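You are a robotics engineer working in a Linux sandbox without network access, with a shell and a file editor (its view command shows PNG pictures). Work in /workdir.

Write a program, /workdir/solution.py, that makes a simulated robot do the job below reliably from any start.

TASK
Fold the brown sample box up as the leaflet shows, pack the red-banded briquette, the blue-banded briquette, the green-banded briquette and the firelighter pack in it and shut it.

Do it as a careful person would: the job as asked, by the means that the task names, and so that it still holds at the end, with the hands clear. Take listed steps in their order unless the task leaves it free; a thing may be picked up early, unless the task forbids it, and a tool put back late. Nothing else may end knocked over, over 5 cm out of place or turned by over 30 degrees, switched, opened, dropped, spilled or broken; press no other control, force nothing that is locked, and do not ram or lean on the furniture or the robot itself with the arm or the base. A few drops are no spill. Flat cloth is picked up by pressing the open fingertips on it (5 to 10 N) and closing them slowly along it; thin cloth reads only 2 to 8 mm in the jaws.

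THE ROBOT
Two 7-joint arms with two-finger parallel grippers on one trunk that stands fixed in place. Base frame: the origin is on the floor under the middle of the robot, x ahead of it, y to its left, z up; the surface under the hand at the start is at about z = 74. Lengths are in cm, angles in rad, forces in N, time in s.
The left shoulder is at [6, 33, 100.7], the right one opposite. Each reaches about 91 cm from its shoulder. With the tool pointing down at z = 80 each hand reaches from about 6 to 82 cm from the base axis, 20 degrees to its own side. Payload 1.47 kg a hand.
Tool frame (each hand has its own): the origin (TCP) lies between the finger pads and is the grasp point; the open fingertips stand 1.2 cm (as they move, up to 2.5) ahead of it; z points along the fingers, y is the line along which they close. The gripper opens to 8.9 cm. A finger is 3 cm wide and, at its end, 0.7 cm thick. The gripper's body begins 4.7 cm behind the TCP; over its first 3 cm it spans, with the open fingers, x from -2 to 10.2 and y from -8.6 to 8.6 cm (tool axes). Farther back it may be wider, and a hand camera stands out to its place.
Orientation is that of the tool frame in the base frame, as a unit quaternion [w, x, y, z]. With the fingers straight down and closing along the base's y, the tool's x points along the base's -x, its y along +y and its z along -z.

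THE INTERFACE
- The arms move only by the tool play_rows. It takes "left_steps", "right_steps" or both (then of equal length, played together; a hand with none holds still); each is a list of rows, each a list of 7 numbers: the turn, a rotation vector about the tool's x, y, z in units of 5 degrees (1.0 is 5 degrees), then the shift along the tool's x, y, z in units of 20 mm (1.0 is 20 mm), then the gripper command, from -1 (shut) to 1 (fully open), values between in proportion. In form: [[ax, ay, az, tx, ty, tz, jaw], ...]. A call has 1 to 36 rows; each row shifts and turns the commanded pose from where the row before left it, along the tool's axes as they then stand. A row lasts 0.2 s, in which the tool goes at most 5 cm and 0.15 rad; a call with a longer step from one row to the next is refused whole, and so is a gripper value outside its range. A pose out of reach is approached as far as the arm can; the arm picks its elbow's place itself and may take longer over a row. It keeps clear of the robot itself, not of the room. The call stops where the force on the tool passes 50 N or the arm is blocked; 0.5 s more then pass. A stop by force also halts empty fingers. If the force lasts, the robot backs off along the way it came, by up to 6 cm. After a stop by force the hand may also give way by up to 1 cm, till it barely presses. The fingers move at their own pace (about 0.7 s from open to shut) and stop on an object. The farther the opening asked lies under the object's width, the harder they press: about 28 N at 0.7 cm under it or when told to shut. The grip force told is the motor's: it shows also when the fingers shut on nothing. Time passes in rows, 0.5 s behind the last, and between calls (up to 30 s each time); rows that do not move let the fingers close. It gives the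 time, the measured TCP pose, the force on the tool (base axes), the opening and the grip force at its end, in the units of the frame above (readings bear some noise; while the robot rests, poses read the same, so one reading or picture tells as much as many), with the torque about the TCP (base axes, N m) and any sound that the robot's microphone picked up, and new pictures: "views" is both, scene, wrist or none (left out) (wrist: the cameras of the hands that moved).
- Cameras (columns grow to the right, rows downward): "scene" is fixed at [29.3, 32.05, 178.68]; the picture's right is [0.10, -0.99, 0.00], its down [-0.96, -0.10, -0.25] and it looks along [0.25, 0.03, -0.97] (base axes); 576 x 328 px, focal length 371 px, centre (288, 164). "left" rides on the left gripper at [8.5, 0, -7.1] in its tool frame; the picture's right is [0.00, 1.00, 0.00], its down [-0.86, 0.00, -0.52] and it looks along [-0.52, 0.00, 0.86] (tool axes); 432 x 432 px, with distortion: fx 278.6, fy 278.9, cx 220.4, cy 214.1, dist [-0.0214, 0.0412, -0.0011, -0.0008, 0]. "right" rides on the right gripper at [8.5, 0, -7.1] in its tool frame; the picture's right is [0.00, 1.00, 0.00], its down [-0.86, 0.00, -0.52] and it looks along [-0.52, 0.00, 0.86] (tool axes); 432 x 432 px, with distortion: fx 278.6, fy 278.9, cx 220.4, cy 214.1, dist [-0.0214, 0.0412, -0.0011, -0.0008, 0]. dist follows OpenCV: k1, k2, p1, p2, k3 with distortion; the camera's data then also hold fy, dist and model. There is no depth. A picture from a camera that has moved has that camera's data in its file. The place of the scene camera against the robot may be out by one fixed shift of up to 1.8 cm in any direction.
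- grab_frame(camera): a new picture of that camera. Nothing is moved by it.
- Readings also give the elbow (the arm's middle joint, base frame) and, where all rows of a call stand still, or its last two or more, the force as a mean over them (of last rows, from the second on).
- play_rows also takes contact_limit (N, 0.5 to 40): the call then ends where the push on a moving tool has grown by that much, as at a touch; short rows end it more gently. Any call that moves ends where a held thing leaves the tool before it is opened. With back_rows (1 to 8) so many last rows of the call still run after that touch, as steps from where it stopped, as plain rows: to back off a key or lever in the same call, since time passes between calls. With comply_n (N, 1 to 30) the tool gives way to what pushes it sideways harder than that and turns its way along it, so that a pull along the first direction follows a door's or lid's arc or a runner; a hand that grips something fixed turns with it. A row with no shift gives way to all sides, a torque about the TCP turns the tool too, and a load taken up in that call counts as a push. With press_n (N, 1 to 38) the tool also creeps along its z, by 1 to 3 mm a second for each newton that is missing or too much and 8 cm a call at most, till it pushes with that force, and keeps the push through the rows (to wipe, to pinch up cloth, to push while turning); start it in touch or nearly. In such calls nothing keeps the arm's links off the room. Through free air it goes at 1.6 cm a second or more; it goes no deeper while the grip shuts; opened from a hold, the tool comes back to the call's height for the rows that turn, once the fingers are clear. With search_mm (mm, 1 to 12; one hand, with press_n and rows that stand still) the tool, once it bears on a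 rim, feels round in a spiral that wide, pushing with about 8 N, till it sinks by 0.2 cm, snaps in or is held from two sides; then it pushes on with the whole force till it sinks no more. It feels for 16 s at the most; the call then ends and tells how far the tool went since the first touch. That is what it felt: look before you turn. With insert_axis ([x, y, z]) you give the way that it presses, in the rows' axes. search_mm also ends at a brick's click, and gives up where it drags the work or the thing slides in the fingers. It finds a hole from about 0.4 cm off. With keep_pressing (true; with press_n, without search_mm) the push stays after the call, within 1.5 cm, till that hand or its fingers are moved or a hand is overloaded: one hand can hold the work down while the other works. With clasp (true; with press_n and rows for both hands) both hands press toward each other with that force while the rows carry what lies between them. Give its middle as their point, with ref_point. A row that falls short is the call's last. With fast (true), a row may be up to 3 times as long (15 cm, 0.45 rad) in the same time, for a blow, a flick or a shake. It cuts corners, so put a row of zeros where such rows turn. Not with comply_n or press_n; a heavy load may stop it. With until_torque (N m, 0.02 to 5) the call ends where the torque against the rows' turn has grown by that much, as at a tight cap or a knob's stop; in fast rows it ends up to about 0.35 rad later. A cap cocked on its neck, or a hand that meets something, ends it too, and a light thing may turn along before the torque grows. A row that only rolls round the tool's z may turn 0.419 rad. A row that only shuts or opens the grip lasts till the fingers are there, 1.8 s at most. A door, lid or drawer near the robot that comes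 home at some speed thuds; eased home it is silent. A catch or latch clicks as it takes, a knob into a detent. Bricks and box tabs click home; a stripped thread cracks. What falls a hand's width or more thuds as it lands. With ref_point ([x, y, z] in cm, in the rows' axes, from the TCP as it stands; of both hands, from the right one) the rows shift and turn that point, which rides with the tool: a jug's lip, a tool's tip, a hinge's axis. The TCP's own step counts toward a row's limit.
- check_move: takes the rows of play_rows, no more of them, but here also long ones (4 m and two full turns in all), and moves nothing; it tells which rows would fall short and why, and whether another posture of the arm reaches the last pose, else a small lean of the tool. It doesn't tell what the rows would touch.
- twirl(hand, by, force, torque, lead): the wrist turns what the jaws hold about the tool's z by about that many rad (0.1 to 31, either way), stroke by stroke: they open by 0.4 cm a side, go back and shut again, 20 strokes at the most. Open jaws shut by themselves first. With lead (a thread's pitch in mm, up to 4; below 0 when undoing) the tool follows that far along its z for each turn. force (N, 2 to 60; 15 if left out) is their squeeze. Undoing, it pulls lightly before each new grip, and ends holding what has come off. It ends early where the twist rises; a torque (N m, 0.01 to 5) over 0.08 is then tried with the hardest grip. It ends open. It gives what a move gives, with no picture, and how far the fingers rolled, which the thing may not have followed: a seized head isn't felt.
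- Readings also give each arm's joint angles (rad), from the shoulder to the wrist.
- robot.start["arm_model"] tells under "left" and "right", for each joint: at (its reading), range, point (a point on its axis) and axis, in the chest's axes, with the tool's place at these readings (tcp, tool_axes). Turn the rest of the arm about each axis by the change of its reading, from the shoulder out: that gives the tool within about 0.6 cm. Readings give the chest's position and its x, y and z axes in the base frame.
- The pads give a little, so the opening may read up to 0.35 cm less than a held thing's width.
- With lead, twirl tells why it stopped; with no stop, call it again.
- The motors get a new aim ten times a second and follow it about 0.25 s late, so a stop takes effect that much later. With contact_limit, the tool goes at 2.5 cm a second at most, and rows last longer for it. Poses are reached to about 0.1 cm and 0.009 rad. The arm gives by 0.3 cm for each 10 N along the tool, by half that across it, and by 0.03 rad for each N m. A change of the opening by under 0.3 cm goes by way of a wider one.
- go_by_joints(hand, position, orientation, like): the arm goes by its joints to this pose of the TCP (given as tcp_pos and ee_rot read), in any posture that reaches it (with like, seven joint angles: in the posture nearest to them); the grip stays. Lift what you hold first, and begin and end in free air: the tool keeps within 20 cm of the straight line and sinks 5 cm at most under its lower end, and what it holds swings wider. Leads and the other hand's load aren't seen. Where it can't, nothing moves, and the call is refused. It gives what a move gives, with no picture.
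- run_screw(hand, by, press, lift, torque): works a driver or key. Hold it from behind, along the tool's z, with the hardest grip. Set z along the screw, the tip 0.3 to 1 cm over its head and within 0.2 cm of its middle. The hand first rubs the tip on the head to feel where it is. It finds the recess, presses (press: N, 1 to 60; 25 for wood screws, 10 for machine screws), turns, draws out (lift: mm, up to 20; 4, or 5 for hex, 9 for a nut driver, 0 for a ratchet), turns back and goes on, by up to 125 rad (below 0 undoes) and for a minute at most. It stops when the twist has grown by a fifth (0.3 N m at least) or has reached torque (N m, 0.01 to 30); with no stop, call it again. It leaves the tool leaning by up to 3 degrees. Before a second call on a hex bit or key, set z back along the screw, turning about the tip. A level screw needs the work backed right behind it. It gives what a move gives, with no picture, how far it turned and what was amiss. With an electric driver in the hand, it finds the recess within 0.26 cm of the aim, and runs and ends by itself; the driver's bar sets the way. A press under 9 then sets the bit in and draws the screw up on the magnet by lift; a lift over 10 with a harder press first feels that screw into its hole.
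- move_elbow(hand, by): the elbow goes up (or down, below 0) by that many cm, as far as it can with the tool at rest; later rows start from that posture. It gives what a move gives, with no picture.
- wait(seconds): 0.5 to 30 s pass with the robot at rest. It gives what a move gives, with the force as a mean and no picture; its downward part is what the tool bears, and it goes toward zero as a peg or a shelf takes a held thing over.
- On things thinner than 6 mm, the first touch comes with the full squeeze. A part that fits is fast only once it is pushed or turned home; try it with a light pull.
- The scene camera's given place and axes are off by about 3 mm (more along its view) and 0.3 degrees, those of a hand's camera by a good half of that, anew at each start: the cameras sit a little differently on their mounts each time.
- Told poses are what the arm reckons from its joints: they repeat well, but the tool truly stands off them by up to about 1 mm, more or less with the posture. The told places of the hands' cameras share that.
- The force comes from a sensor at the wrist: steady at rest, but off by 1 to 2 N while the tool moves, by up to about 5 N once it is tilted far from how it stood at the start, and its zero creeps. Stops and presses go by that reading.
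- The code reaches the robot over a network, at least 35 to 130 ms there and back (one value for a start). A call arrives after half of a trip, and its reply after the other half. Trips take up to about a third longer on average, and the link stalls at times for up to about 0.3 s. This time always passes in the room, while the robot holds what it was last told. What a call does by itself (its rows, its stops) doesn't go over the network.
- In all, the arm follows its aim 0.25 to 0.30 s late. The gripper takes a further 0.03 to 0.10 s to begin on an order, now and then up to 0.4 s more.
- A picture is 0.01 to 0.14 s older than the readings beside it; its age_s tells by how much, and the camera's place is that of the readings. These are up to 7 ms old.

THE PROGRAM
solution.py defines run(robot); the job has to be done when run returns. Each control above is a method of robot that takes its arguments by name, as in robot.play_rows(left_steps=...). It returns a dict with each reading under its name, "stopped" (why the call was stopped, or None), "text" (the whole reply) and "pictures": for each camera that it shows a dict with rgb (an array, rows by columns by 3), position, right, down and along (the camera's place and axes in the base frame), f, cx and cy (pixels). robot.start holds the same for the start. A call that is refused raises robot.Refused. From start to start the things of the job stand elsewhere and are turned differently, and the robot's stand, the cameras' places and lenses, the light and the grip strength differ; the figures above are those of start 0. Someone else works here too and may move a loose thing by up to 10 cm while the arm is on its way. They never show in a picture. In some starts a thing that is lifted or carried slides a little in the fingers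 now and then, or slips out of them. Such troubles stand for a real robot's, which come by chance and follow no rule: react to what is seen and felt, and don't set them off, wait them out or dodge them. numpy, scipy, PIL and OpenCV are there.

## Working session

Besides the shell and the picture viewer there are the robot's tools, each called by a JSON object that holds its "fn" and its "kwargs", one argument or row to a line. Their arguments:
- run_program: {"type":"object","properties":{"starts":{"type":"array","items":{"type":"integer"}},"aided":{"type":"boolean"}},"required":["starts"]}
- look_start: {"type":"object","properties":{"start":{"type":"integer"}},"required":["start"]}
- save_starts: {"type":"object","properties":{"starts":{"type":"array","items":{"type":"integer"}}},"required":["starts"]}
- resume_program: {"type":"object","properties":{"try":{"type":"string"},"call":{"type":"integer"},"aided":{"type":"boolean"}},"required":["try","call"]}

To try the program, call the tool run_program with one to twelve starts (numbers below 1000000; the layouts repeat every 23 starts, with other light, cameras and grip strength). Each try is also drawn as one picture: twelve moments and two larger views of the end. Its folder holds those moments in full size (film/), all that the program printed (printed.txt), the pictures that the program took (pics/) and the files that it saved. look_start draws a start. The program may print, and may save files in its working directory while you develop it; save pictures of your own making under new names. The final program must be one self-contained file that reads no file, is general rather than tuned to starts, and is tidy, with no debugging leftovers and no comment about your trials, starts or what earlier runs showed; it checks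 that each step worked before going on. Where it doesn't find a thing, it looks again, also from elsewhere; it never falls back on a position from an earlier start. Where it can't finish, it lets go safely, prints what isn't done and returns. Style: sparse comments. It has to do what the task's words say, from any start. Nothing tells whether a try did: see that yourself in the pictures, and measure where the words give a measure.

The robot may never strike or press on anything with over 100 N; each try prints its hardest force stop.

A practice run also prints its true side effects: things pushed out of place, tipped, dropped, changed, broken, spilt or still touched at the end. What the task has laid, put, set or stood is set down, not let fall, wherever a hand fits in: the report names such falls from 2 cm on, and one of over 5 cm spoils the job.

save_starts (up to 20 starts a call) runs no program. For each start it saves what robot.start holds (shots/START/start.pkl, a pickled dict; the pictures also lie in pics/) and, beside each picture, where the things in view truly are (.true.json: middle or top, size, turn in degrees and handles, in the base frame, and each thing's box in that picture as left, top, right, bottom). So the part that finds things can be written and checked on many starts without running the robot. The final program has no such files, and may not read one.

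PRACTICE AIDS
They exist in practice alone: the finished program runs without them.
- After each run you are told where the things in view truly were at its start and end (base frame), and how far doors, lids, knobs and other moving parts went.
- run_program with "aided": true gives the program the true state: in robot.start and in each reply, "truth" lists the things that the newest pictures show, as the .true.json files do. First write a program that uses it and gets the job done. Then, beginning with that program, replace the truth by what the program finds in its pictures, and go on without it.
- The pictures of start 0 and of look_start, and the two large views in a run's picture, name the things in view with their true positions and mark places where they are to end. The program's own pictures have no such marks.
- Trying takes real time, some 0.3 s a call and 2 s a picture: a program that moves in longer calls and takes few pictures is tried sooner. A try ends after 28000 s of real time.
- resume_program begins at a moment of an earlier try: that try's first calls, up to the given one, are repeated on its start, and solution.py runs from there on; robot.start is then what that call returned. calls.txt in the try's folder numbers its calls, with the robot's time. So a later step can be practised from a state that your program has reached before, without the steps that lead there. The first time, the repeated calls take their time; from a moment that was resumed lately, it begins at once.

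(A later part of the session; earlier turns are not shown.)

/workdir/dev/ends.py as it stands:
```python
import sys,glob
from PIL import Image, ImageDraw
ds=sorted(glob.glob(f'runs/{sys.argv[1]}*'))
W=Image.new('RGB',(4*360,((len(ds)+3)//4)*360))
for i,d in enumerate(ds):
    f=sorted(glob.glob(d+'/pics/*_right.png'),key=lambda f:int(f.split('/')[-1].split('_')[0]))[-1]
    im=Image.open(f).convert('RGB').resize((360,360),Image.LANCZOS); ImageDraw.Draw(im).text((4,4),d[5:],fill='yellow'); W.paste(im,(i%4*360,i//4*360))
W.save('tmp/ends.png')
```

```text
truly, parts that move: brown sample box right front ear turns from 90 (shut) to 0 (open) degrees: -0 at the start, -78.6 to 146.8 on the way, 89.6 at the end; brown sample box inner wall turns from 90 (shut) to 0 (open) degrees: -0 at the start, -0 to 107.8 on the way, 92.6 at the end; brown sample box wall top turns from 90 (shut) to 0 (open) degrees: -0 at the start, -0 to 97.1 on the way, 86.6 at the end; brown sample box front wall turns from 90 (shut) to 0 (open) degrees: -0 at the start, -0.2 to 90.6 on the way, 89.4 at the end; brown sample box right side turns from 90 (shut) to 0 (open) degrees: 0 at the start, 0 to 161 on the way, 89.6 at the end; brown sample box left front ear turns from 90 (shut) to 0 (open) degrees: -0 at the start, -78.4 to 147 on the way, 89.6 at the end; brown sample box right back ear turns from 90 (shut) to 0 (open) degrees: 0 at the start, -78.5 to 168.2 on the way, 89.4 at the end; brown sample box back wall turns from 90 (shut) to 0 (open) degrees: -0 at the start, -0 to 87.3 on the way, 87.3 at the end

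start 5003: the program ran to its end; ended at 959 s after 513 calls; force stops 0; side effects: none; picture: runs/069_start5003/film.png
truly, at the start (base frame, cm): brown sample box middle [53.9, 18.1, 74.1], turned -105.0 degrees; red-banded briquette middle [44.2, 44.1, 75.7], turned -69.0 degrees; brown sample box inside top [54.1, 18.0, 74.3], turned -105.0 degrees; blue-banded briquette middle [42.9, 56.5, 75.7], turned 147.0 degrees; green-banded briquette middle [72.3, 48.6, 75.7], turned 103.0 degrees; firelighter pack middle [58.6, 58.5, 75.3], turned 13.0 degrees; brown sample box right side middle [50.7, 5.9, 74.1], turned to 0.0 degrees (shut 90.0, open 0.0); brown sample box right front ear middle [41.0, 8.4, 74.1], turned to -0.0 degrees (shut 90.0, open 0.0); brown sample box right back ear middle [60.2, 3.4, 74.1], turned to 0.0 degrees (shut 90.0, open 0.0); brown sample box front wall middle [44.3, 20.6, 74.1], turned to -0.0 degrees (shut 90.0, open 0.0); brown sample box wall top middle [41.6, 21.3, 74.1], turned to -0.0 degrees (shut 90.0, open 0.0); brown sample box inner wall middle [39.0, 21.9, 74.1], turned to 0.0 degrees (shut 90.0, open 0.0); brown sample box back wall middle [63.4, 15.6, 74.1], turned to -0.0 degrees (shut 90.0, open 0.0); folded green t-shirt middle [60.7, -17.0, 77.1], turned -89.0 degrees; brown sample box left front ear middle [47.4, 32.8, 74.1], turned to -0.0 degrees (shut 90.0, open 0.0); brown sample box right lid wing middle [69.9, 1.9, 74.1], turned to 0.0 degrees (shut 90.0, open 0.0)
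truly, at the end (base frame, cm): brown sample box middle [49.6, 18.6, 74.1], turned 91.0 degrees; red-banded briquette middle [49.9, 12.2, 76.1], turned 1.0 degrees; brown sample box inside top [49.5, 18.6, 74.3], turned 91.0 degrees; blue-banded briquette middle [49.7, 16.0, 76.1], turned -179.0 degrees; green-banded briquette middle [49.6, 19.6, 76.1], turned -179.0 degrees; firelighter pack middle [49.7, 25.0, 75.6], turned 1.0 degrees; folded green t-shirt middle [60.7, -17.0, 77.1], turned -89.0 degrees; brown sample box left lid wing middle [49.4, 8.9, 77.3], turned to 89.8 degrees (shut 90.0, open 0.0); brown sample box left side middle [49.8, 8.5, 76.6], turned to 89.5 degrees (shut 90.0, open 0.0); brown sample box left back ear middle [42.6, 11.1, 76.6], turned to 89.7 degrees (shut 90.0, open 0.0); folded green t-shirt middle [61.0, -16.5, 75.0], turned -91.0 degrees; brown sample box right lid wing middle [49.1, 28.3, 77.3], turned to 91.0 degrees (shut 90.0, open 0.0); brown sample box right side middle [49.5, 28.8, 76.6], turned to 90.0 degrees (shut 90.0, open 0.0); brown sample box right back ear middle [42.5, 25.9, 76.6], turned to 90.0 degrees (shut 90.0, open 0.0); brown sample box lid middle [48.9, 18.6, 79.2], turned to 91.6 degrees (shut 90.0, open 0.0); brown sample box back wall middle [42.1, 18.5, 76.6], turned to 87.4 degrees (shut 90.0, open 0.0)
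truly, parts that move: brown sample box right side turns from 90 (shut) to 0 (open) degrees: 0 at the start, 0 to 160.8 on the way, 90 at the end; brown sample box right front ear turns from 90 (shut) to 0 (open) degrees: -0 at the start, -77.9 to 147.2 on the way, 89.6 at the end; brown sample box right back ear turns from 90 (shut) to 0 (open) degrees: 0 at the start, -77.8 to 168.5 on the way, 90 at the end; brown sample box front wall turns from 90 (shut) to 0 (open) degrees: -0 at the start, -0.3 to 90.6 on the way, 89.4 at the end; brown sample box wall top turns from 90 (shut) to 0 (open) degrees: -0 at the start, -0 to 96.8 on the way, 86.3 at the end; brown sample box inner wall turns from 90 (shut) to 0 (open) degrees: 0 at the start, 0 to 108.6 on the way, 92.9 at the end; brown sample box back wall turns from 90 (shut) to 0 (open) degrees: -0 at the start, -0.1 to 87.4 on the way, 87.4 at the end; brown sample box left front ear turns from 90 (shut) to 0 (open) degrees: -0 at the start, -78.6 to 143.4 on the way, 89.6 at the end

start 5004: the program ran to its end; ended at 1010 s after 559 calls; force stops 0; side effects: none; picture: runs/069_start5004/film.png
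truly, at the start (base frame, cm): brown sample box middle [46.7, 10.0, 74.1], turned -107.0 degrees; red-banded briquette middle [56.3, 31.4, 75.7], turned -27.0 degrees; brown sample box inside top [46.8, 9.9, 74.3], turned -107.0 degrees; blue-banded briquette middle [41.8, 36.3, 75.7], turned -54.0 degrees; green-banded briquette middle [49.7, 49.1, 75.7], turned -176.0 degrees; firelighter pack middle [63.6, 44.4, 75.3], turned 97.0 degrees; brown sample box right side middle [43.0, -2.1, 74.1], turned to 0.0 degrees (shut 90.0, open 0.0); brown sample box right back ear middle [52.4, -4.9, 74.1], turned to 0.0 degrees (shut 90.0, open 0.0); brown sample box back wall middle [56.1, 7.1, 74.1], turned to -0.0 degrees (shut 90.0, open 0.0); brown sample box right front ear middle [33.4, 0.8, 74.1], turned to -0.0 degrees (shut 90.0, open 0.0); brown sample box front wall middle [37.2, 12.8, 74.1], turned to -0.0 degrees (shut 90.0, open 0.0); brown sample box left front ear middle [40.7, 24.9, 74.1], turned to -0.0 degrees (shut 90.0, open 0.0); brown sample box right lid wing middle [62.0, -6.7, 74.1], turned to 0.0 degrees (shut 90.0, open 0.0); brown sample box wall top middle [34.5, 13.6, 74.1], turned to -0.0 degrees (shut 90.0, open 0.0); brown sample box lid middle [65.1, 4.4, 74.1], turned to 0.0 degrees (shut 90.0, open 0.0); brown sample box inner wall middle [31.9, 14.4, 74.1], turned to -0.0 degrees (shut 90.0, open 0.0)
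truly, at the end (base frame, cm): brown sample box middle [49.7, 8.8, 74.1], turned 91.0 degrees; red-banded briquette middle [49.7, 2.0, 76.1], turned 1.0 degrees; brown sample box inside top [49.5, 8.8, 74.3], turned 91.0 degrees; blue-banded briquette middle [49.6, 5.6, 76.1], turned 2.0 degrees; green-banded briquette middle [49.7, 9.2, 76.1], turned -179.0 degrees; firelighter pack middle [49.7, 14.8, 75.6], turned 1.0 degrees; folded green t-shirt middle [60.7, -27.0, 77.1], turned -89.0 degrees; brown sample box left lid wing middle [49.5, -0.9, 77.3], turned to 90.0 degrees (shut 90.0, open 0.0); brown sample box left side middle [49.9, -1.4, 76.6], turned to 90.0 degrees (shut 90.0, open 0.0); brown sample box left back ear middle [42.7, 1.3, 76.6], turned to 90.0 degrees (shut 90.0, open 0.0); folded green t-shirt middle [61.0, -26.5, 75.0], turned -91.0 degrees; brown sample box right lid wing middle [49.2, 18.5, 77.3], turned to 90.3 degrees (shut 90.0, open 0.0); brown sample box right side middle [49.5, 18.9, 76.6], turned to 89.6 degrees (shut 90.0, open 0.0); brown sample box right back ear middle [42.5, 16.1, 76.6], turned to 90.0 degrees (shut 90.0, open 0.0); brown sample box lid middle [49.0, 8.8, 79.2], turned to 91.5 degrees (shut 90.0, open 0.0); brown sample box back wall middle [42.2, 8.7, 76.6], turned to 87.4 degrees (shut 90.0, open 0.0)
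truly, parts that move: brown sample box right side turns from 90 (shut) to 0 (open) degrees: 0 at the start, 0 to 161.1 on the way, 89.6 at the end; brown sample box right back ear turns from 90 (shut) to 0 (open) degrees: 0 at the start, -78.8 to 171.4 on the way, 90 at the end; brown sample box back wall turns from 90 (shut) to 0 (open) degrees: -0 at the start, -0.1 to 87.4 on the way, 87.4 at the end; brown sample box right front ear turns from 90 (shut) to 0 (open) degrees: -0 at the start, -78.9 to 145.4 on the way, 89.6 at the end; brown sample box front wall turns from 90 (shut) to 0 (open) degrees: -0 at the start, -0.5 to 90.6 on the way, 89.4 at the end; brown sample box left front ear turns from 90 (shut) to 0 (open) degrees: -0 at the start, -78.9 to 144.9 on the way, 89.6 at the end; brown sample box right lid wing turns from 90 (shut) to 0 (open) degrees: 0 at the start, 0 to 166.3 on the way, 90.3 at the end; brown sample box wall top turns from 90 (shut) to 0 (open) degrees: -0 at the start, -0 to 96.6 on the way, 87.1 at the end
Trouble: the firelighter pack is not between the fingers

start 5005: the program ran to its end; ended at 1137 s after 631 calls; force stops 0; side effects: none; picture: runs/069_start5005/film.png
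truly, at the start (base frame, cm): brown sample box middle [55.6, 18.1, 74.1], turned -127.0 degrees; red-banded briquette middle [66.0, 37.3, 75.7], turned -63.0 degrees; brown sample box inside top [55.7, 18.0, 74.3], turned -127.0 degrees; blue-banded briquette middle [45.7, 50.2, 75.7], turned 88.0 degrees; green-banded briquette middle [67.5, 56.3, 75.7], turned 169.0 degrees; firelighter pack middle [54.3, 42.1, 75.3], turned -142.0 degrees; brown sample box right side middle [48.0, 8.1, 74.1], turned to 0.0 degrees (shut 90.0, open 0.0); brown sample box right back ear middle [55.8, 2.1, 74.1], turned to 0.0 degrees (shut 90.0, open 0.0); brown sample box right front ear middle [40.0, 14.1, 74.1], turned to -0.0 degrees (shut 90.0, open 0.0); brown sample box back wall middle [63.5, 12.1, 74.1], turned to 0.0 degrees (shut 90.0, open 0.0); brown sample box front wall middle [47.7, 24.1, 74.1], turned to -0.0 degrees (shut 90.0, open 0.0); brown sample box right lid wing middle [64.1, -2.9, 74.1], turned to 0.0 degrees (shut 90.0, open 0.0); brown sample box wall top middle [45.5, 25.8, 74.1], turned to -0.0 degrees (shut 90.0, open 0.0); brown sample box inner wall middle [43.3, 27.4, 74.1], turned to 0.0 degrees (shut 90.0, open 0.0); brown sample box lid middle [70.9, 6.5, 74.1], turned to 0.0 degrees (shut 90.0, open 0.0); brown sample box left front ear middle [55.3, 34.2, 74.1], turned to -0.0 degrees (shut 90.0, open 0.0)
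truly, at the end (base frame, cm): brown sample box middle [49.5, 13.6, 74.1], turned 91.0 degrees; red-banded briquette middle [49.7, 6.9, 76.1], turned 2.0 degrees; brown sample box inside top [49.3, 13.6, 74.3], turned 91.0 degrees; blue-banded briquette middle [49.2, 10.5, 76.0], turned 1.0 degrees; green-banded briquette middle [49.3, 14.0, 76.0], turned -179.0 degrees; firelighter pack middle [49.5, 19.4, 75.6], turned -179.0 degrees; brown sample box left lid wing middle [49.2, 3.9, 77.2], turned to 90.1 degrees (shut 90.0, open 0.0); brown sample box left side middle [49.6, 3.5, 76.6], turned to 89.6 degrees (shut 90.0, open 0.0); folded green t-shirt middle [65.7, -22.0, 77.1], turned -89.0 degrees; brown sample box left back ear middle [42.5, 6.1, 76.6], turned to 90.0 degrees (shut 90.0, open 0.0); folded green t-shirt middle [66.0, -21.6, 75.0], turned -91.0 degrees; brown sample box right lid wing middle [48.9, 23.3, 77.2], turned to 90.7 degrees (shut 90.0, open 0.0); brown sample box right side middle [49.3, 23.8, 76.6], turned to 89.7 degrees (shut 90.0, open 0.0); brown sample box lid middle [48.8, 13.6, 79.1], turned to 92.1 degrees (shut 90.0, open 0.0); brown sample box right back ear middle [42.3, 20.9, 76.6], turned to 90.1 degrees (shut 90.0, open 0.0); brown sample box back wall middle [41.9, 13.5, 76.6], turned to 87.4 degrees (shut 90.0, open 0.0)
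truly, parts that move: brown sample box right side turns from 90 (shut) to 0 (open) degrees: 0 at the start, 0 to 160.7 on the way, 89.7 at the end; brown sample box right back ear turns from 90 (shut) to 0 (open) degrees: 0 at the start, -77.4 to 168.9 on the way, 90.1 at the end; brown sample box right front ear turns from 90 (shut) to 0 (open) degrees: -0 at the start, -77.4 to 148 on the way, 89.6 at the end; brown sample box back wall turns from 90 (shut) to 0 (open) degrees: 0 at the start, -0.1 to 87.4 on the way, 87.4 at the end; brown sample box front wall turns from 90 (shut) to 0 (open) degrees: -0 at the start, -0.3 to 90.6 on the way, 89.4 at the end; brown sample box right lid wing turns from 90 (shut) to 0 (open) degrees: 0 at the start, 0 to 166.8 on the way, 90.7 at the end; brown sample box wall top turns from 90 (shut) to 0 (open) degrees: -0 at the start, -0 to 97.4 on the way, 86 at the end; brown sample box inner wall turns from 90 (shut) to 0 (open) degrees: 0 at the start, 0 to 109 on the way, 93.2 at the end

start 5006: the program ran to its end; ended at 1101 s after 602 calls; force stops 0; side effects: none; picture: runs/069_start5006/film.png
truly, at the start (base frame, cm): brown sample box middle [52.7, 9.5, 74.1], turned -128.0 degrees; red-banded briquette middle [50.6, 42.8, 75.7], turned 160.0 degrees; brown sample box inside top [52.9, 9.4, 74.3], turned -128.0 degrees; blue-banded briquette middle [50.9, 32.8, 75.7], turned 115.0 degrees; green-banded briquette middle [67.0, 33.6, 75.7], turned 6.0 degrees; firelighter pack middle [39.3, 34.1, 75.3], turned 69.0 degrees; brown sample box right back ear middle [52.6, -6.5, 74.1], turned to 0.0 degrees (shut 90.0, open 0.0); brown sample box right side middle [44.9, -0.4, 74.1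], turned to -0.0 degrees (shut 90.0, open 0.0); brown sample box back wall middle [60.5, 3.4, 74.1], turned to 0.0 degrees (shut 90.0, open 0.0); brown sample box right lid wing middle [60.9, -11.7, 74.1], turned to 0.0 degrees (shut 90.0, open 0.0); brown sample box right front ear middle [37.1, 5.8, 74.1], turned to -0.0 degrees (shut 90.0, open 0.0); brown sample box lid middle [67.8, -2.4, 74.1], turned to 0.0 degrees (shut 90.0, open 0.0); brown sample box front wall middle [45.0, 15.6, 74.1], turned to -0.0 degrees (shut 90.0, open 0.0); brown sample box wall top middle [42.8, 17.4, 74.1], turned to 0.0 degrees (shut 90.0, open 0.0); folded green t-shirt middle [60.7, -27.0, 77.1], turned -89.0 degrees; brown sample box left back ear middle [68.3, 13.3, 74.1], turned to 0.0 degrees (shut 90.0, open 0.0)
truly, at the end (base frame, cm): brown sample box middle [50.1, 8.6, 74.1], turned 91.0 degrees; red-banded briquette middle [50.1, 2.4, 76.1], turned -179.0 degrees; brown sample box inside top [49.9, 8.6, 74.3], turned 91.0 degrees; blue-banded briquette middle [49.8, 6.1, 76.1], turned -179.0 degrees; green-banded briquette middle [49.9, 9.7, 76.1], turned 1.0 degrees; firelighter pack middle [50.0, 15.1, 75.6], turned 1.0 degrees; folded green t-shirt middle [60.7, -27.0, 77.1], turned -89.0 degrees; brown sample box left lid wing middle [49.8, -1.0, 77.3], turned to 91.4 degrees (shut 90.0, open 0.0); brown sample box left side middle [50.2, -1.5, 76.6], turned to 89.6 degrees (shut 90.0, open 0.0); brown sample box left back ear middle [43.1, 1.1, 76.6], turned to 89.9 degrees (shut 90.0, open 0.0); folded green t-shirt middle [61.0, -26.6, 75.0], turned -91.0 degrees; brown sample box right lid wing middle [49.5, 18.3, 77.3], turned to 90.4 degrees (shut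 90.0, open 0.0); brown sample box right side middle [49.9, 18.8, 76.6], turned to 89.6 degrees (shut 90.0, open 0.0); brown sample box right back ear middle [42.9, 15.9, 76.6], turned to 89.9 degrees (shut 90.0, open 0.0); brown sample box lid middle [49.3, 8.6, 79.2], turned to 91.6 degrees (shut 90.0, open 0.0); brown sample box back wall middle [42.5, 8.5, 76.6], turned to 87.4 degrees (shut 90.0, open 0.0)
truly, parts that move: brown sample box right back ear turns from 90 (shut) to 0 (open) degrees: 0 at the start, -78.8 to 170.3 on the way, 89.9 at the end; brown sample box right side turns from 90 (shut) to 0 (open) degrees: -0 at the start, -0 to 161.4 on the way, 89.6 at the end; brown sample box back wall turns from 90 (shut) to 0 (open) degrees: 0 at the start, -0.1 to 87.4 on the way, 87.4 at the end; brown sample box right lid wing turns from 90 (shut) to 0 (open) degrees: 0 at the start, 0 to 165.9 on the way, 90.4 at the end; brown sample box right front ear turns from 90 (shut) to 0 (open) degrees: -0 at the start, -78.9 to 143 on the way, 89.6 at the end; brown sample box lid turns from 90 (shut) to 0 (open) degrees: 0 at the start, -2.2 to 92.2 on the way, 91.6 at the end; brown sample box front wall turns from 90 (shut) to 0 (open) degrees: -0 at the start, -0.5 to 90.6 on the way, 89.4 at the end; brown sample box wall top turns from 90 (shut) to 0 (open) degrees: 0 at the start, 0 to 97.5 on the way, 85.3 at the end

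start 5007: the program ran to its end; ended at 965 s after 547 calls; force stops 0; side effects: none; picture: runs/069_start5007/film.png
truly, at the start (base frame, cm): brown sample box middle [57.8, 14.1, 74.1], turned -115.0 degrees; red-banded briquette middle [44.0, 33.4, 75.7], turned 22.0 degrees; brown sample box inside top [58.0, 14.1, 74.3], turned -115.0 degrees; blue-banded briquette middle [55.0, 48.6, 75.7], turned -6.0 degrees; green-banded briquette middle [42.3, 48.9, 75.7], turned -102.0 degrees; firelighter pack middle [64.5, 36.8, 75.3], turned -16.0 degrees; brown sample box right front ear middle [43.4, 7.0, 74.1], turned to -0.0 degrees (shut 90.0, open 0.0); brown sample box right side middle [52.4, 2.7, 74.1], turned to 0.0 degrees (shut 90.0, open 0.0); brown sample box front wall middle [48.9, 18.3, 74.1], turned to -0.0 degrees (shut 90.0, open 0.0); brown sample box wall top middle [46.3, 19.5, 74.1], turned to -0.0 degrees (shut 90.0, open 0.0); brown sample box left front ear middle [54.1, 29.8, 74.1], turned to -0.0 degrees (shut 90.0, open 0.0); brown sample box inner wall middle [43.9, 20.7, 74.1], turned to -0.0 degrees (shut 90.0, open 0.0); brown sample box right back ear middle [61.3, -1.4, 74.1], turned to 0.0 degrees (shut 90.0, open 0.0); brown sample box back wall middle [66.7, 9.9, 74.1], turned to -0.0 degrees (shut 90.0, open 0.0); brown sample box left side middle [63.2, 25.6, 74.1], turned to 0.0 degrees (shut 90.0, open 0.0); brown sample box right lid wing middle [70.6, -4.6, 74.1], turned to 0.0 degrees (shut 90.0, open 0.0)
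truly, at the end (base frame, cm): brown sample box middle [50.0, 8.9, 74.1], turned 90.0 degrees; red-banded briquette middle [49.8, 2.4, 76.1], turned 0.0 degrees; brown sample box inside top [49.8, 8.9, 74.3], turned 90.0 degrees; blue-banded briquette middle [50.0, 6.0, 76.1], turned 0.0 degrees; green-banded briquette middle [49.9, 9.7, 76.1], turned 180.0 degrees; firelighter pack middle [50.1, 15.4, 75.6], turned 1.0 degrees; folded green t-shirt middle [60.7, -27.0, 77.1], turned -89.0 degrees; brown sample box left lid wing middle [49.7, -0.8, 77.3], turned to 89.9 degrees (shut 90.0, open 0.0); brown sample box left side middle [50.1, -1.2, 76.6], turned to 89.6 degrees (shut 90.0, open 0.0); brown sample box left back ear middle [43.0, 1.5, 76.6], turned to 90.0 degrees (shut 90.0, open 0.0); folded green t-shirt middle [61.0, -26.6, 75.0], turned -91.0 degrees; brown sample box right lid wing middle [49.6, 18.6, 77.3], turned to 90.1 degrees (shut 90.0, open 0.0); brown sample box right side middle [49.9, 19.1, 76.6], turned to 89.6 degrees (shut 90.0, open 0.0); brown sample box right back ear middle [42.9, 16.3, 76.6], turned to 90.0 degrees (shut 90.0, open 0.0); brown sample box lid middle [49.3, 8.9, 79.2], turned to 91.5 degrees (shut 90.0, open 0.0); brown sample box back wall middle [42.5, 8.9, 76.6], turned to 87.4 degrees (shut 90.0, open 0.0)
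truly, parts that move: brown sample box right front ear turns from 90 (shut) to 0 (open) degrees: -0 at the start, -78.8 to 142.9 on the way, 89.6 at the end; brown sample box right side turns from 90 (shut) to 0 (open) degrees: 0 at the start, 0 to 161.2 on the way, 89.6 at the end; brown sample box front wall turns from 90 (shut) to 0 (open) degrees: -0 at the start, -0.3 to 90.5 on the way, 89.4 at the end; brown sample box wall top turns from 90 (shut) to 0 (open) degrees: -0 at the start, -0 to 97.3 on the way, 85.7 at the end; brown sample box left front ear turns from 90 (shut) to 0 (open) degrees: -0 at the start, -78.9 to 146.8 on the way, 89.6 at the end; brown sample box inner wall turns from 90 (shut) to 0 (open) degrees: -0 at the start, -0 to 106.7 on the way, 93.5 at the end; brown sample box right back ear turns from 90 (shut) to 0 (open) degrees: 0 at the start, -78.9 to 167.7 on the way, 90 at the end; brown sample box back wall turns from 90 (shut) to 0 (open) degrees: -0 at the start, -0.1 to 87.4 on the way, 87.4 at the end

start 5008: the program ran to its end; ended at 971 s after 547 calls; force stops 0; side effects: none; picture: runs/069_start5008/film.png
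truly, at the start (base frame, cm): brown sample box middle [52.0, 18.3, 74.1], turned -107.0 degrees; red-banded briquette middle [41.3, 37.4, 75.7], turned 11.0 degrees; brown sample box inside top [52.2, 18.2, 74.3], turned -107.0 degrees; blue-banded briquette middle [48.3, 51.9, 75.7], turned -177.0 degrees; green-banded briquette middle [53.2, 37.5, 75.7], turned 18.0 degrees; firelighter pack middle [65.7, 43.3, 75.3], turned 174.0 degrees; brown sample box right side middle [48.4, 6.2, 74.1], turned to 0.0 degrees (shut 90.0, open 0.0); brown sample box left front ear middle [46.1, 33.2, 74.1], turned to -0.0 degrees (shut 90.0, open 0.0); brown sample box right front ear middle [38.8, 9.1, 74.1], turned to -0.0 degrees (shut 90.0, open 0.0); brown sample box right back ear middle [57.8, 3.4, 74.1], turned to 0.0 degrees (shut 90.0, open 0.0); brown sample box left side middle [55.6, 30.4, 74.1], turned to 0.0 degrees (shut 90.0, open 0.0); brown sample box front wall middle [42.6, 21.1, 74.1], turned to -0.0 degrees (shut 90.0, open 0.0); brown sample box back wall middle [61.5, 15.5, 74.1], turned to -0.0 degrees (shut 90.0, open 0.0); brown sample box wall top middle [39.9, 21.9, 74.1], turned to -0.0 degrees (shut 90.0, open 0.0); brown sample box right lid wing middle [67.4, 1.6, 74.1], turned to 0.0 degrees (shut 90.0, open 0.0); brown sample box inner wall middle [37.3, 22.7, 74.1], turned to -0.0 degrees (shut 90.0, open 0.0)
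truly, at the end (base frame, cm): brown sample box middle [49.3, 13.5, 74.1], turned 90.0 degrees; red-banded briquette middle [49.7, 7.0, 76.1], turned 1.0 degrees; brown sample box inside top [49.2, 13.5, 74.3], turned 90.0 degrees; blue-banded briquette middle [49.1, 10.9, 76.0], turned -179.0 degrees; green-banded briquette middle [49.3, 14.4, 76.0], turned 1.0 degrees; firelighter pack middle [49.3, 19.8, 75.6], turned -180.0 degrees; folded green t-shirt middle [60.7, -22.0, 77.1], turned -89.0 degrees; brown sample box left lid wing middle [49.0, 3.8, 77.3], turned to 89.9 degrees (shut 90.0, open 0.0); brown sample box left side middle [49.4, 3.3, 76.6], turned to 89.6 degrees (shut 90.0, open 0.0); brown sample box left back ear middle [42.3, 6.0, 76.6], turned to 90.2 degrees (shut 90.0, open 0.0); folded green t-shirt middle [61.0, -21.5, 75.0], turned -91.0 degrees; brown sample box right lid wing middle [48.9, 23.2, 77.3], turned to 90.7 degrees (shut 90.0, open 0.0); brown sample box right side middle [49.3, 23.7, 76.6], turned to 89.6 degrees (shut 90.0, open 0.0); brown sample box right back ear middle [42.2, 20.9, 76.6], turned to 90.2 degrees (shut 90.0, open 0.0); brown sample box lid middle [48.6, 13.5, 79.2], turned to 91.7 degrees (shut 90.0, open 0.0); brown sample box back wall middle [41.8, 13.4, 76.6], turned to 87.4 degrees (shut 90.0, open 0.0)
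truly, parts that move: brown sample box right side turns from 90 (shut) to 0 (open) degrees: 0 at the start, 0 to 160.8 on the way, 89.6 at the end; brown sample box left front ear turns from 90 (shut) to 0 (open) degrees: -0 at the start, -78.9 to 143.3 on the way, 89.6 at the end; brown sample box right front ear turns from 90 (shut) to 0 (open) degrees: -0 at the start, -77.8 to 148.2 on the way, 89.6 at the end; brown sample box right back ear turns from 90 (shut) to 0 (open) degrees: 0 at the start, -77.8 to 170.3 on the way, 90.2 at the end; brown sample box left side turns from 90 (shut) to 0 (open) degrees: 0 at the start, 0 to 161.4 on the way, 89.6 at the end; brown sample box front wall turns from 90 (shut) to 0 (open) degrees: -0 at the start, -0.3 to 90.6 on the way, 89.4 at the end; brown sample box back wall turns from 90 (shut) to 0 (open) degrees: -0 at the start, -0.1 to 87.4 on the way, 87.4 at the end; brown sample box wall top turns from 90 (shut) to 0 (open) degrees: -0 at the start, -0 to 97.6 on the way, 86.7 at the end

start 5009: the program ran to its end; ended at 986 s after 546 calls; force stops 0; side effects: none; picture: runs/069_start5009/film.png
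truly, at the start (base frame, cm): brown sample box middle [58.1, 6.4, 74.1], turned -56.0 degrees; red-banded briquette middle [54.6, 48.5, 75.7], turned -57.0 degrees; brown sample box inside top [58.3, 6.5, 74.3], turned -56.0 degrees; blue-banded briquette middle [54.5, 33.0, 75.7], turned -180.0 degrees; green-banded briquette middle [42.8, 40.2, 75.7], turned -9.0 degrees; firelighter pack middle [65.6, 37.9, 75.3], turned -67.0 degrees; brown sample box wall top middle [47.6, -0.5, 74.1], turned to -0.0 degrees (shut 90.0, open 0.0); brown sample box front wall middle [49.9, 1.0, 74.1], turned to -0.0 degrees (shut 90.0, open 0.0); brown sample box inner wall middle [45.3, -2.1, 74.1], turned to 0.0 degrees (shut 90.0, open 0.0); brown sample box left front ear middle [42.8, 11.4, 74.1], turned to -0.0 degrees (shut 90.0, open 0.0); brown sample box left side middle [51.2, 17.0, 74.1], turned to 0.0 degrees (shut 90.0, open 0.0); brown sample box right front ear middle [56.8, -9.6, 74.1], turned to -0.0 degrees (shut 90.0, open 0.0); brown sample box right side middle [65.1, -4.1, 74.1], turned to 0.0 degrees (shut 90.0, open 0.0); brown sample box back wall middle [66.4, 11.9, 74.1], turned to -0.0 degrees (shut 90.0, open 0.0); brown sample box left back ear middle [59.3, 22.4, 74.1], turned to 0.0 degrees (shut 90.0, open 0.0); brown sample box right back ear middle [73.3, 1.4, 74.1], turned to 0.0 degrees (shut 90.0, open 0.0)
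truly, at the end (base frame, cm): brown sample box middle [49.6, 8.7, 74.1], turned 91.0 degrees; red-banded briquette middle [49.7, 2.3, 76.1], turned 0.0 degrees; brown sample box inside top [49.5, 8.7, 74.3], turned 91.0 degrees; blue-banded briquette middle [49.9, 5.8, 76.1], turned -179.0 degrees; green-banded briquette middle [49.5, 9.5, 76.1], turned 1.0 degrees; firelighter pack middle [49.7, 15.2, 75.6], turned 1.0 degrees; folded green t-shirt middle [60.7, -27.0, 77.1], turned -89.0 degrees; brown sample box left lid wing middle [49.4, -1.1, 77.3], turned to 89.1 degrees (shut 90.0, open 0.0); brown sample box left side middle [49.7, -1.5, 76.6], turned to 89.6 degrees (shut 90.0, open 0.0); brown sample box left back ear middle [42.6, 1.2, 76.6], turned to 90.1 degrees (shut 90.0, open 0.0); folded green t-shirt middle [61.0, -26.6, 75.0], turned -91.0 degrees; brown sample box right lid wing middle [49.1, 18.4, 77.3], turned to 89.6 degrees (shut 90.0, open 0.0); brown sample box right side middle [49.5, 18.8, 76.6], turned to 89.6 degrees (shut 90.0, open 0.0); brown sample box right back ear middle [42.5, 16.0, 76.6], turned to 90.1 degrees (shut 90.0, open 0.0); brown sample box lid middle [48.9, 8.7, 79.2], turned to 91.4 degrees (shut 90.0, open 0.0); brown sample box back wall middle [42.1, 8.6, 76.6], turned to 87.4 degrees (shut 90.0, open 0.0)
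truly, parts that move: brown sample box wall top turns from 90 (shut) to 0 (open) degrees: -0 at the start, -0 to 97.4 on the way, 85.1 at the end; brown sample box front wall turns from 90 (shut) to 0 (open) degrees: -0 at the start, -0.3 to 90.6 on the way, 89.4 at the end; brown sample box inner wall turns from 90 (shut) to 0 (open) degrees: 0 at the start, 0 to 108.5 on the way, 94 at the end; brown sample box left front ear turns from 90 (shut) to 0 (open) degrees: -0 at the start, -78.9 to 144.2 on the way, 89.6 at the end; brown sample box left side turns from 90 (shut) to 0 (open) degrees: 0 at the start, 0 to 161.2 on the way, 89.6 at the end; brown sample box right front ear turns from 90 (shut) to 0 (open) degrees: -0 at the start, -78.5 to 145.3 on the way, 89.6 at the end; brown sample box right side turns from 90 (shut) to 0 (open) degrees: 0 at the start, 0 to 161 on the way, 89.6 at the end; brown sample box back wall turns from 90 (shut) to 0 (open) degrees: -0 at the start, -0.1 to 90.6 on the way, 87.4 at the end

start 5010: the program ran to its end; ended at 920 s after 498 calls; force stops 0; side effects: none; picture: runs/069_start5010/film.png
truly, at the start (base frame, cm): brown sample box middle [53.4, 6.2, 74.1], turned -75.0 degrees; red-banded briquette middle [42.9, 32.7, 75.7], turned 115.0 degrees; brown sample box inside top [53.6, 6.2, 74.3], turned -75.0 degrees; blue-banded briquette middle [59.9, 52.1, 75.7], turned 162.0 degrees; green-banded briquette middle [56.1, 35.0, 75.7], turned 4.0 degrees; firelighter pack middle [57.4, 44.1, 75.3], turned -169.0 degrees; brown sample box front wall middle [43.9, 3.6, 74.1], turned to -0.0 degrees (shut 90.0, open 0.0); brown sample box wall top middle [41.2, 2.8, 74.1], turned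 to -0.0 degrees (shut 90.0, open 0.0); brown sample box inner wall middle [38.5, 2.1, 74.1], turned to -0.0 degrees (shut 90.0, open 0.0); brown sample box right front ear middle [47.1, -8.6, 74.1], turned to -0.0 degrees (shut 90.0, open 0.0); brown sample box right side middle [56.7, -6.0, 74.1], turned to 0.0 degrees (shut 90.0, open 0.0); brown sample box left front ear middle [40.5, 15.7, 74.1], turned to -0.0 degrees (shut 90.0, open 0.0); brown sample box left side middle [50.1, 18.3, 74.1], turned to 0.0 degrees (shut 90.0, open 0.0); brown sample box back wall middle [62.9, 8.8, 74.1], turned to -0.0 degrees (shut 90.0, open 0.0); brown sample box right back ear middle [66.2, -3.4, 74.1], turned to 0.0 degrees (shut 90.0, open 0.0); brown sample box left back ear middle [59.6, 20.9, 74.1], turned to 0.0 degrees (shut 90.0, open 0.0)
truly, at the end (base frame, cm): brown sample box middle [49.6, 8.7, 74.1], turned 91.0 degrees; red-banded briquette middle [49.6, 2.2, 76.1], turned -179.0 degrees; brown sample box inside top [49.4, 8.7, 74.3], turned 91.0 degrees; blue-banded briquette middle [49.4, 5.7, 76.1], turned -179.0 degrees; green-banded briquette middle [49.3, 9.5, 76.1], turned 1.0 degrees; firelighter pack middle [49.7, 15.2, 75.6], turned -179.0 degrees; folded green t-shirt middle [60.7, -27.0, 77.1], turned -89.0 degrees; brown sample box left lid wing middle [49.3, -1.0, 77.3], turned to 89.8 degrees (shut 90.0, open 0.0); brown sample box left side middle [49.7, -1.4, 76.6], turned to 89.6 degrees (shut 90.0, open 0.0); brown sample box left back ear middle [42.6, 1.2, 76.6], turned to 90.1 degrees (shut 90.0, open 0.0); folded green t-shirt middle [61.0, -26.5, 75.0], turned -91.0 degrees; brown sample box right lid wing middle [49.1, 18.4,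 77.3], turned to 90.5 degrees (shut 90.0, open 0.0); brown sample box right side middle [49.5, 18.9, 76.6], turned to 89.6 degrees (shut 90.0, open 0.0); brown sample box right back ear middle [42.5, 16.1, 76.6], turned to 90.1 degrees (shut 90.0, open 0.0); brown sample box lid middle [48.9, 8.7, 79.2], turned to 91.7 degrees (shut 90.0, open 0.0); brown sample box back wall middle [42.1, 8.6, 76.6], turned to 87.4 degrees (shut 90.0, open 0.0)
truly, parts that move: brown sample box front wall turns from 90 (shut) to 0 (open) degrees: -0 at the start, -0.5 to 90.6 on the way, 89.4 at the end; brown sample box wall top turns from 90 (shut) to 0 (open) degrees: -0 at the start, -0 to 97.5 on the way, 84.3 at the end; brown sample box inner wall turns from 90 (shut) to 0 (open) degrees: -0 at the start, -0 to 109.9 on the way, 94.8 at the end; brown sample box right front ear turns from 90 (shut) to 0 (open) degrees: -0 at the start, -78.8 to 143.8 on the way, 89.6 at the end; brown sample box right side turns from 90 (shut) to 0 (open) degrees: 0 at the start, 0 to 161.1 on the way, 89.6 at the end; brown sample box left front ear turns from 90 (shut) to 0 (open) degrees: -0 at the start, -78.9 to 145.9 on the way, 89.6 at the end; brown sample box left side turns from 90 (shut) to 0 (open) degrees: 0 at the start, 0 to 161.3 on the way, 89.6 at the end; brown sample box back wall turns from 90 (shut) to 0 (open) degrees: -0 at the start, -0.1 to 87.4 on the way, 87.4 at the end

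start 5011: the program ran to its end; ended at 996 s after 563 calls; force stops 0; side effects: none; picture: runs/069_start5011/film.png
truly, at the start (base frame, cm): brown sample box middle [51.4, 11.1, 74.1], turned -108.0 degrees; red-banded briquette middle [50.7, 49.1, 75.7], turned 19.0 degrees; brown sample box inside top [51.6, 11.0, 74.3], turned -108.0 degrees; blue-banded briquette middle [43.0, 35.4, 75.7], turned -83.0 degrees; green-banded briquette middle [52.1, 33.1, 75.7], turned -28.0 degrees; firelighter pack middle [66.9, 48.4, 75.3], turned -114.0 degrees; brown sample box right side middle [47.5, -0.9, 74.1], turned to 0.0 degrees (shut 90.0, open 0.0); brown sample box right front ear middle [38.0, 2.2, 74.1], turned to -0.0 degrees (shut 90.0, open 0.0); brown sample box front wall middle [42.0, 14.2, 74.1], turned to -0.0 degrees (shut 90.0, open 0.0); brown sample box wall top middle [39.4, 15.0, 74.1], turned to -0.0 degrees (shut 90.0, open 0.0); brown sample box right back ear middle [56.8, -3.9, 74.1], turned to 0.0 degrees (shut 90.0, open 0.0); brown sample box inner wall middle [36.8, 15.9, 74.1], turned to -0.0 degrees (shut 90.0, open 0.0); brown sample box back wall middle [60.8, 8.0, 74.1], turned to -0.0 degrees (shut 90.0, open 0.0); brown sample box left side middle [55.3, 23.1, 74.1], turned to 0.0 degrees (shut 90.0, open 0.0); brown sample box left front ear middle [45.8, 26.2, 74.1], turned to -0.0 degrees (shut 90.0, open 0.0); brown sample box right lid wing middle [66.4, -6.0, 74.1], turned to 0.0 degrees (shut 90.0, open 0.0)
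truly, at the end (base frame, cm): brown sample box middle [49.7, 9.1, 74.1], turned 90.0 degrees; red-banded briquette middle [49.7, 1.9, 76.1], turned 0.0 degrees; brown sample box inside top [49.5, 9.1, 74.3], turned 90.0 degrees; blue-banded briquette middle [49.8, 5.6, 76.1], turned 0.0 degrees; green-banded briquette middle [49.6, 9.9, 76.1], turned 0.0 degrees; firelighter pack middle [49.9, 15.5, 75.6], turned -179.0 degrees; folded green t-shirt middle [60.7, -27.0, 77.1], turned -89.0 degrees; brown sample box left lid wing middle [49.3, -0.6, 77.3], turned to 90.6 degrees (shut 90.0, open 0.0); brown sample box left side middle [49.7, -1.1, 76.6], turned to 89.6 degrees (shut 90.0, open 0.0); brown sample box left back ear middle [42.6, 1.7, 76.6], turned to 89.7 degrees (shut 90.0, open 0.0); folded green t-shirt middle [61.0, -26.5, 75.0], turned -91.0 degrees; brown sample box right lid wing middle [49.3, 18.8, 77.3], turned to 90.7 degrees (shut 90.0, open 0.0); brown sample box right side middle [49.7, 19.3, 76.6], turned to 89.5 degrees (shut 90.0, open 0.0); brown sample box right back ear middle [42.6, 16.5, 76.6], turned to 89.6 degrees (shut 90.0, open 0.0); brown sample box lid middle [49.0, 9.1, 79.2], turned to 91.6 degrees (shut 90.0, open 0.0); brown sample box back wall middle [42.2, 9.1, 76.6], turned to 87.4 degrees (shut 90.0, open 0.0)
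truly, parts that move: brown sample box right side turns from 90 (shut) to 0 (open) degrees: 0 at the start, 0 to 161.4 on the way, 89.5 at the end; brown sample box right front ear turns from 90 (shut) to 0 (open) degrees: -0 at the start, -78.9 to 144.9 on the way, 89.6 at the end; brown sample box front wall turns from 90 (shut) to 0 (open) degrees: -0 at the start, -0.3 to 90.6 on the way, 89.4 at the end; brown sample box wall top turns from 90 (shut) to 0 (open) degrees: -0 at the start, -0 to 96.8 on the way, 86.5 at the end; brown sample box right back ear turns from 90 (shut) to 0 (open) degrees: 0 at the start, -78.9 to 167.7 on the way, 89.6 at the end; brown sample box inner wall turns from 90 (shut) to 0 (open) degrees: -0 at the start, -0 to 106.7 on the way, 92.6 at the end; brown sample box back wall turns from 90 (shut) to 0 (open) degrees: -0 at the start, -0.1 to 87.4 on the way, 87.4 at the end; brown sample box left side turns from 90 (shut) to 0 (open) degrees: 0 at the start, 0 to 161.3 on the way, 89.6 at the end
Trouble: stopped in row 9 (left hand): the force on the tool changed by as much as was asked; the commanded pose now lies on the row's line, as far along as the tool got
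```

```bash
cd /workdir && cp solution.py /tmp/sol_before.py && cat dev/final.sh && ls && python3 dev/ends.py 069 && wc -l solution.py
```

```text
#!/bin/bash
cd /workdir; cat src/*.py > solution.py; python3 -m py_compile solution.py; wc -l solution.py; date
__pycache__
dev
pics
runs
shots
solution.py
src
start0
tab.py
tab2.py
tmp
1396 solution.py
```

View /workdir/tmp/ends.png

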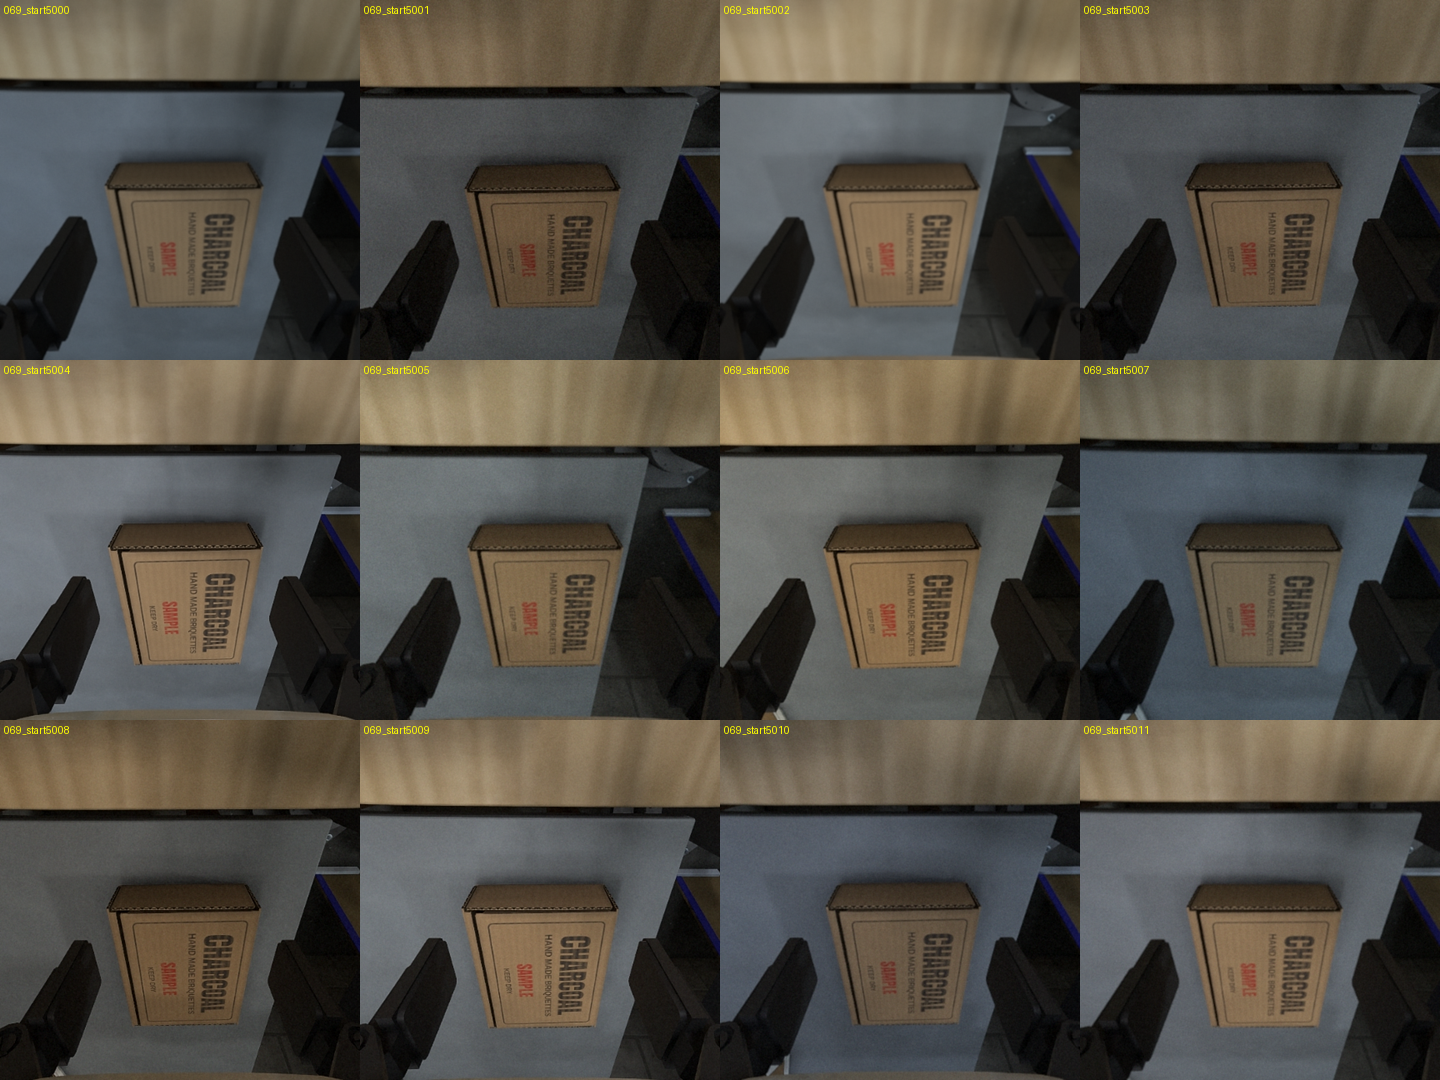

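```bash
cd /workdir && cat src/*.py | diff - solution.py && echo same; ls runs | tail -15; for s in 5004 5011; do echo == $s; cat runs/069_start$s/printed.txt | tail -20; done
```

```text
same
065_start4011
067_start4011
068_start4011
069_start5000
069_start5001
069_start5002
069_start5003
069_start5004
069_start5005
069_start5006
069_start5007
069_start5008
069_start5009
069_start5010
069_start5011
== 5004
Trouble: the firelighter pack is not between the fingers
== 5011
Trouble: stopped in row 9 (left hand): the force on the tool changed by as much as was asked; the commanded pose now lies on the row's line, as far along as the tool got
```

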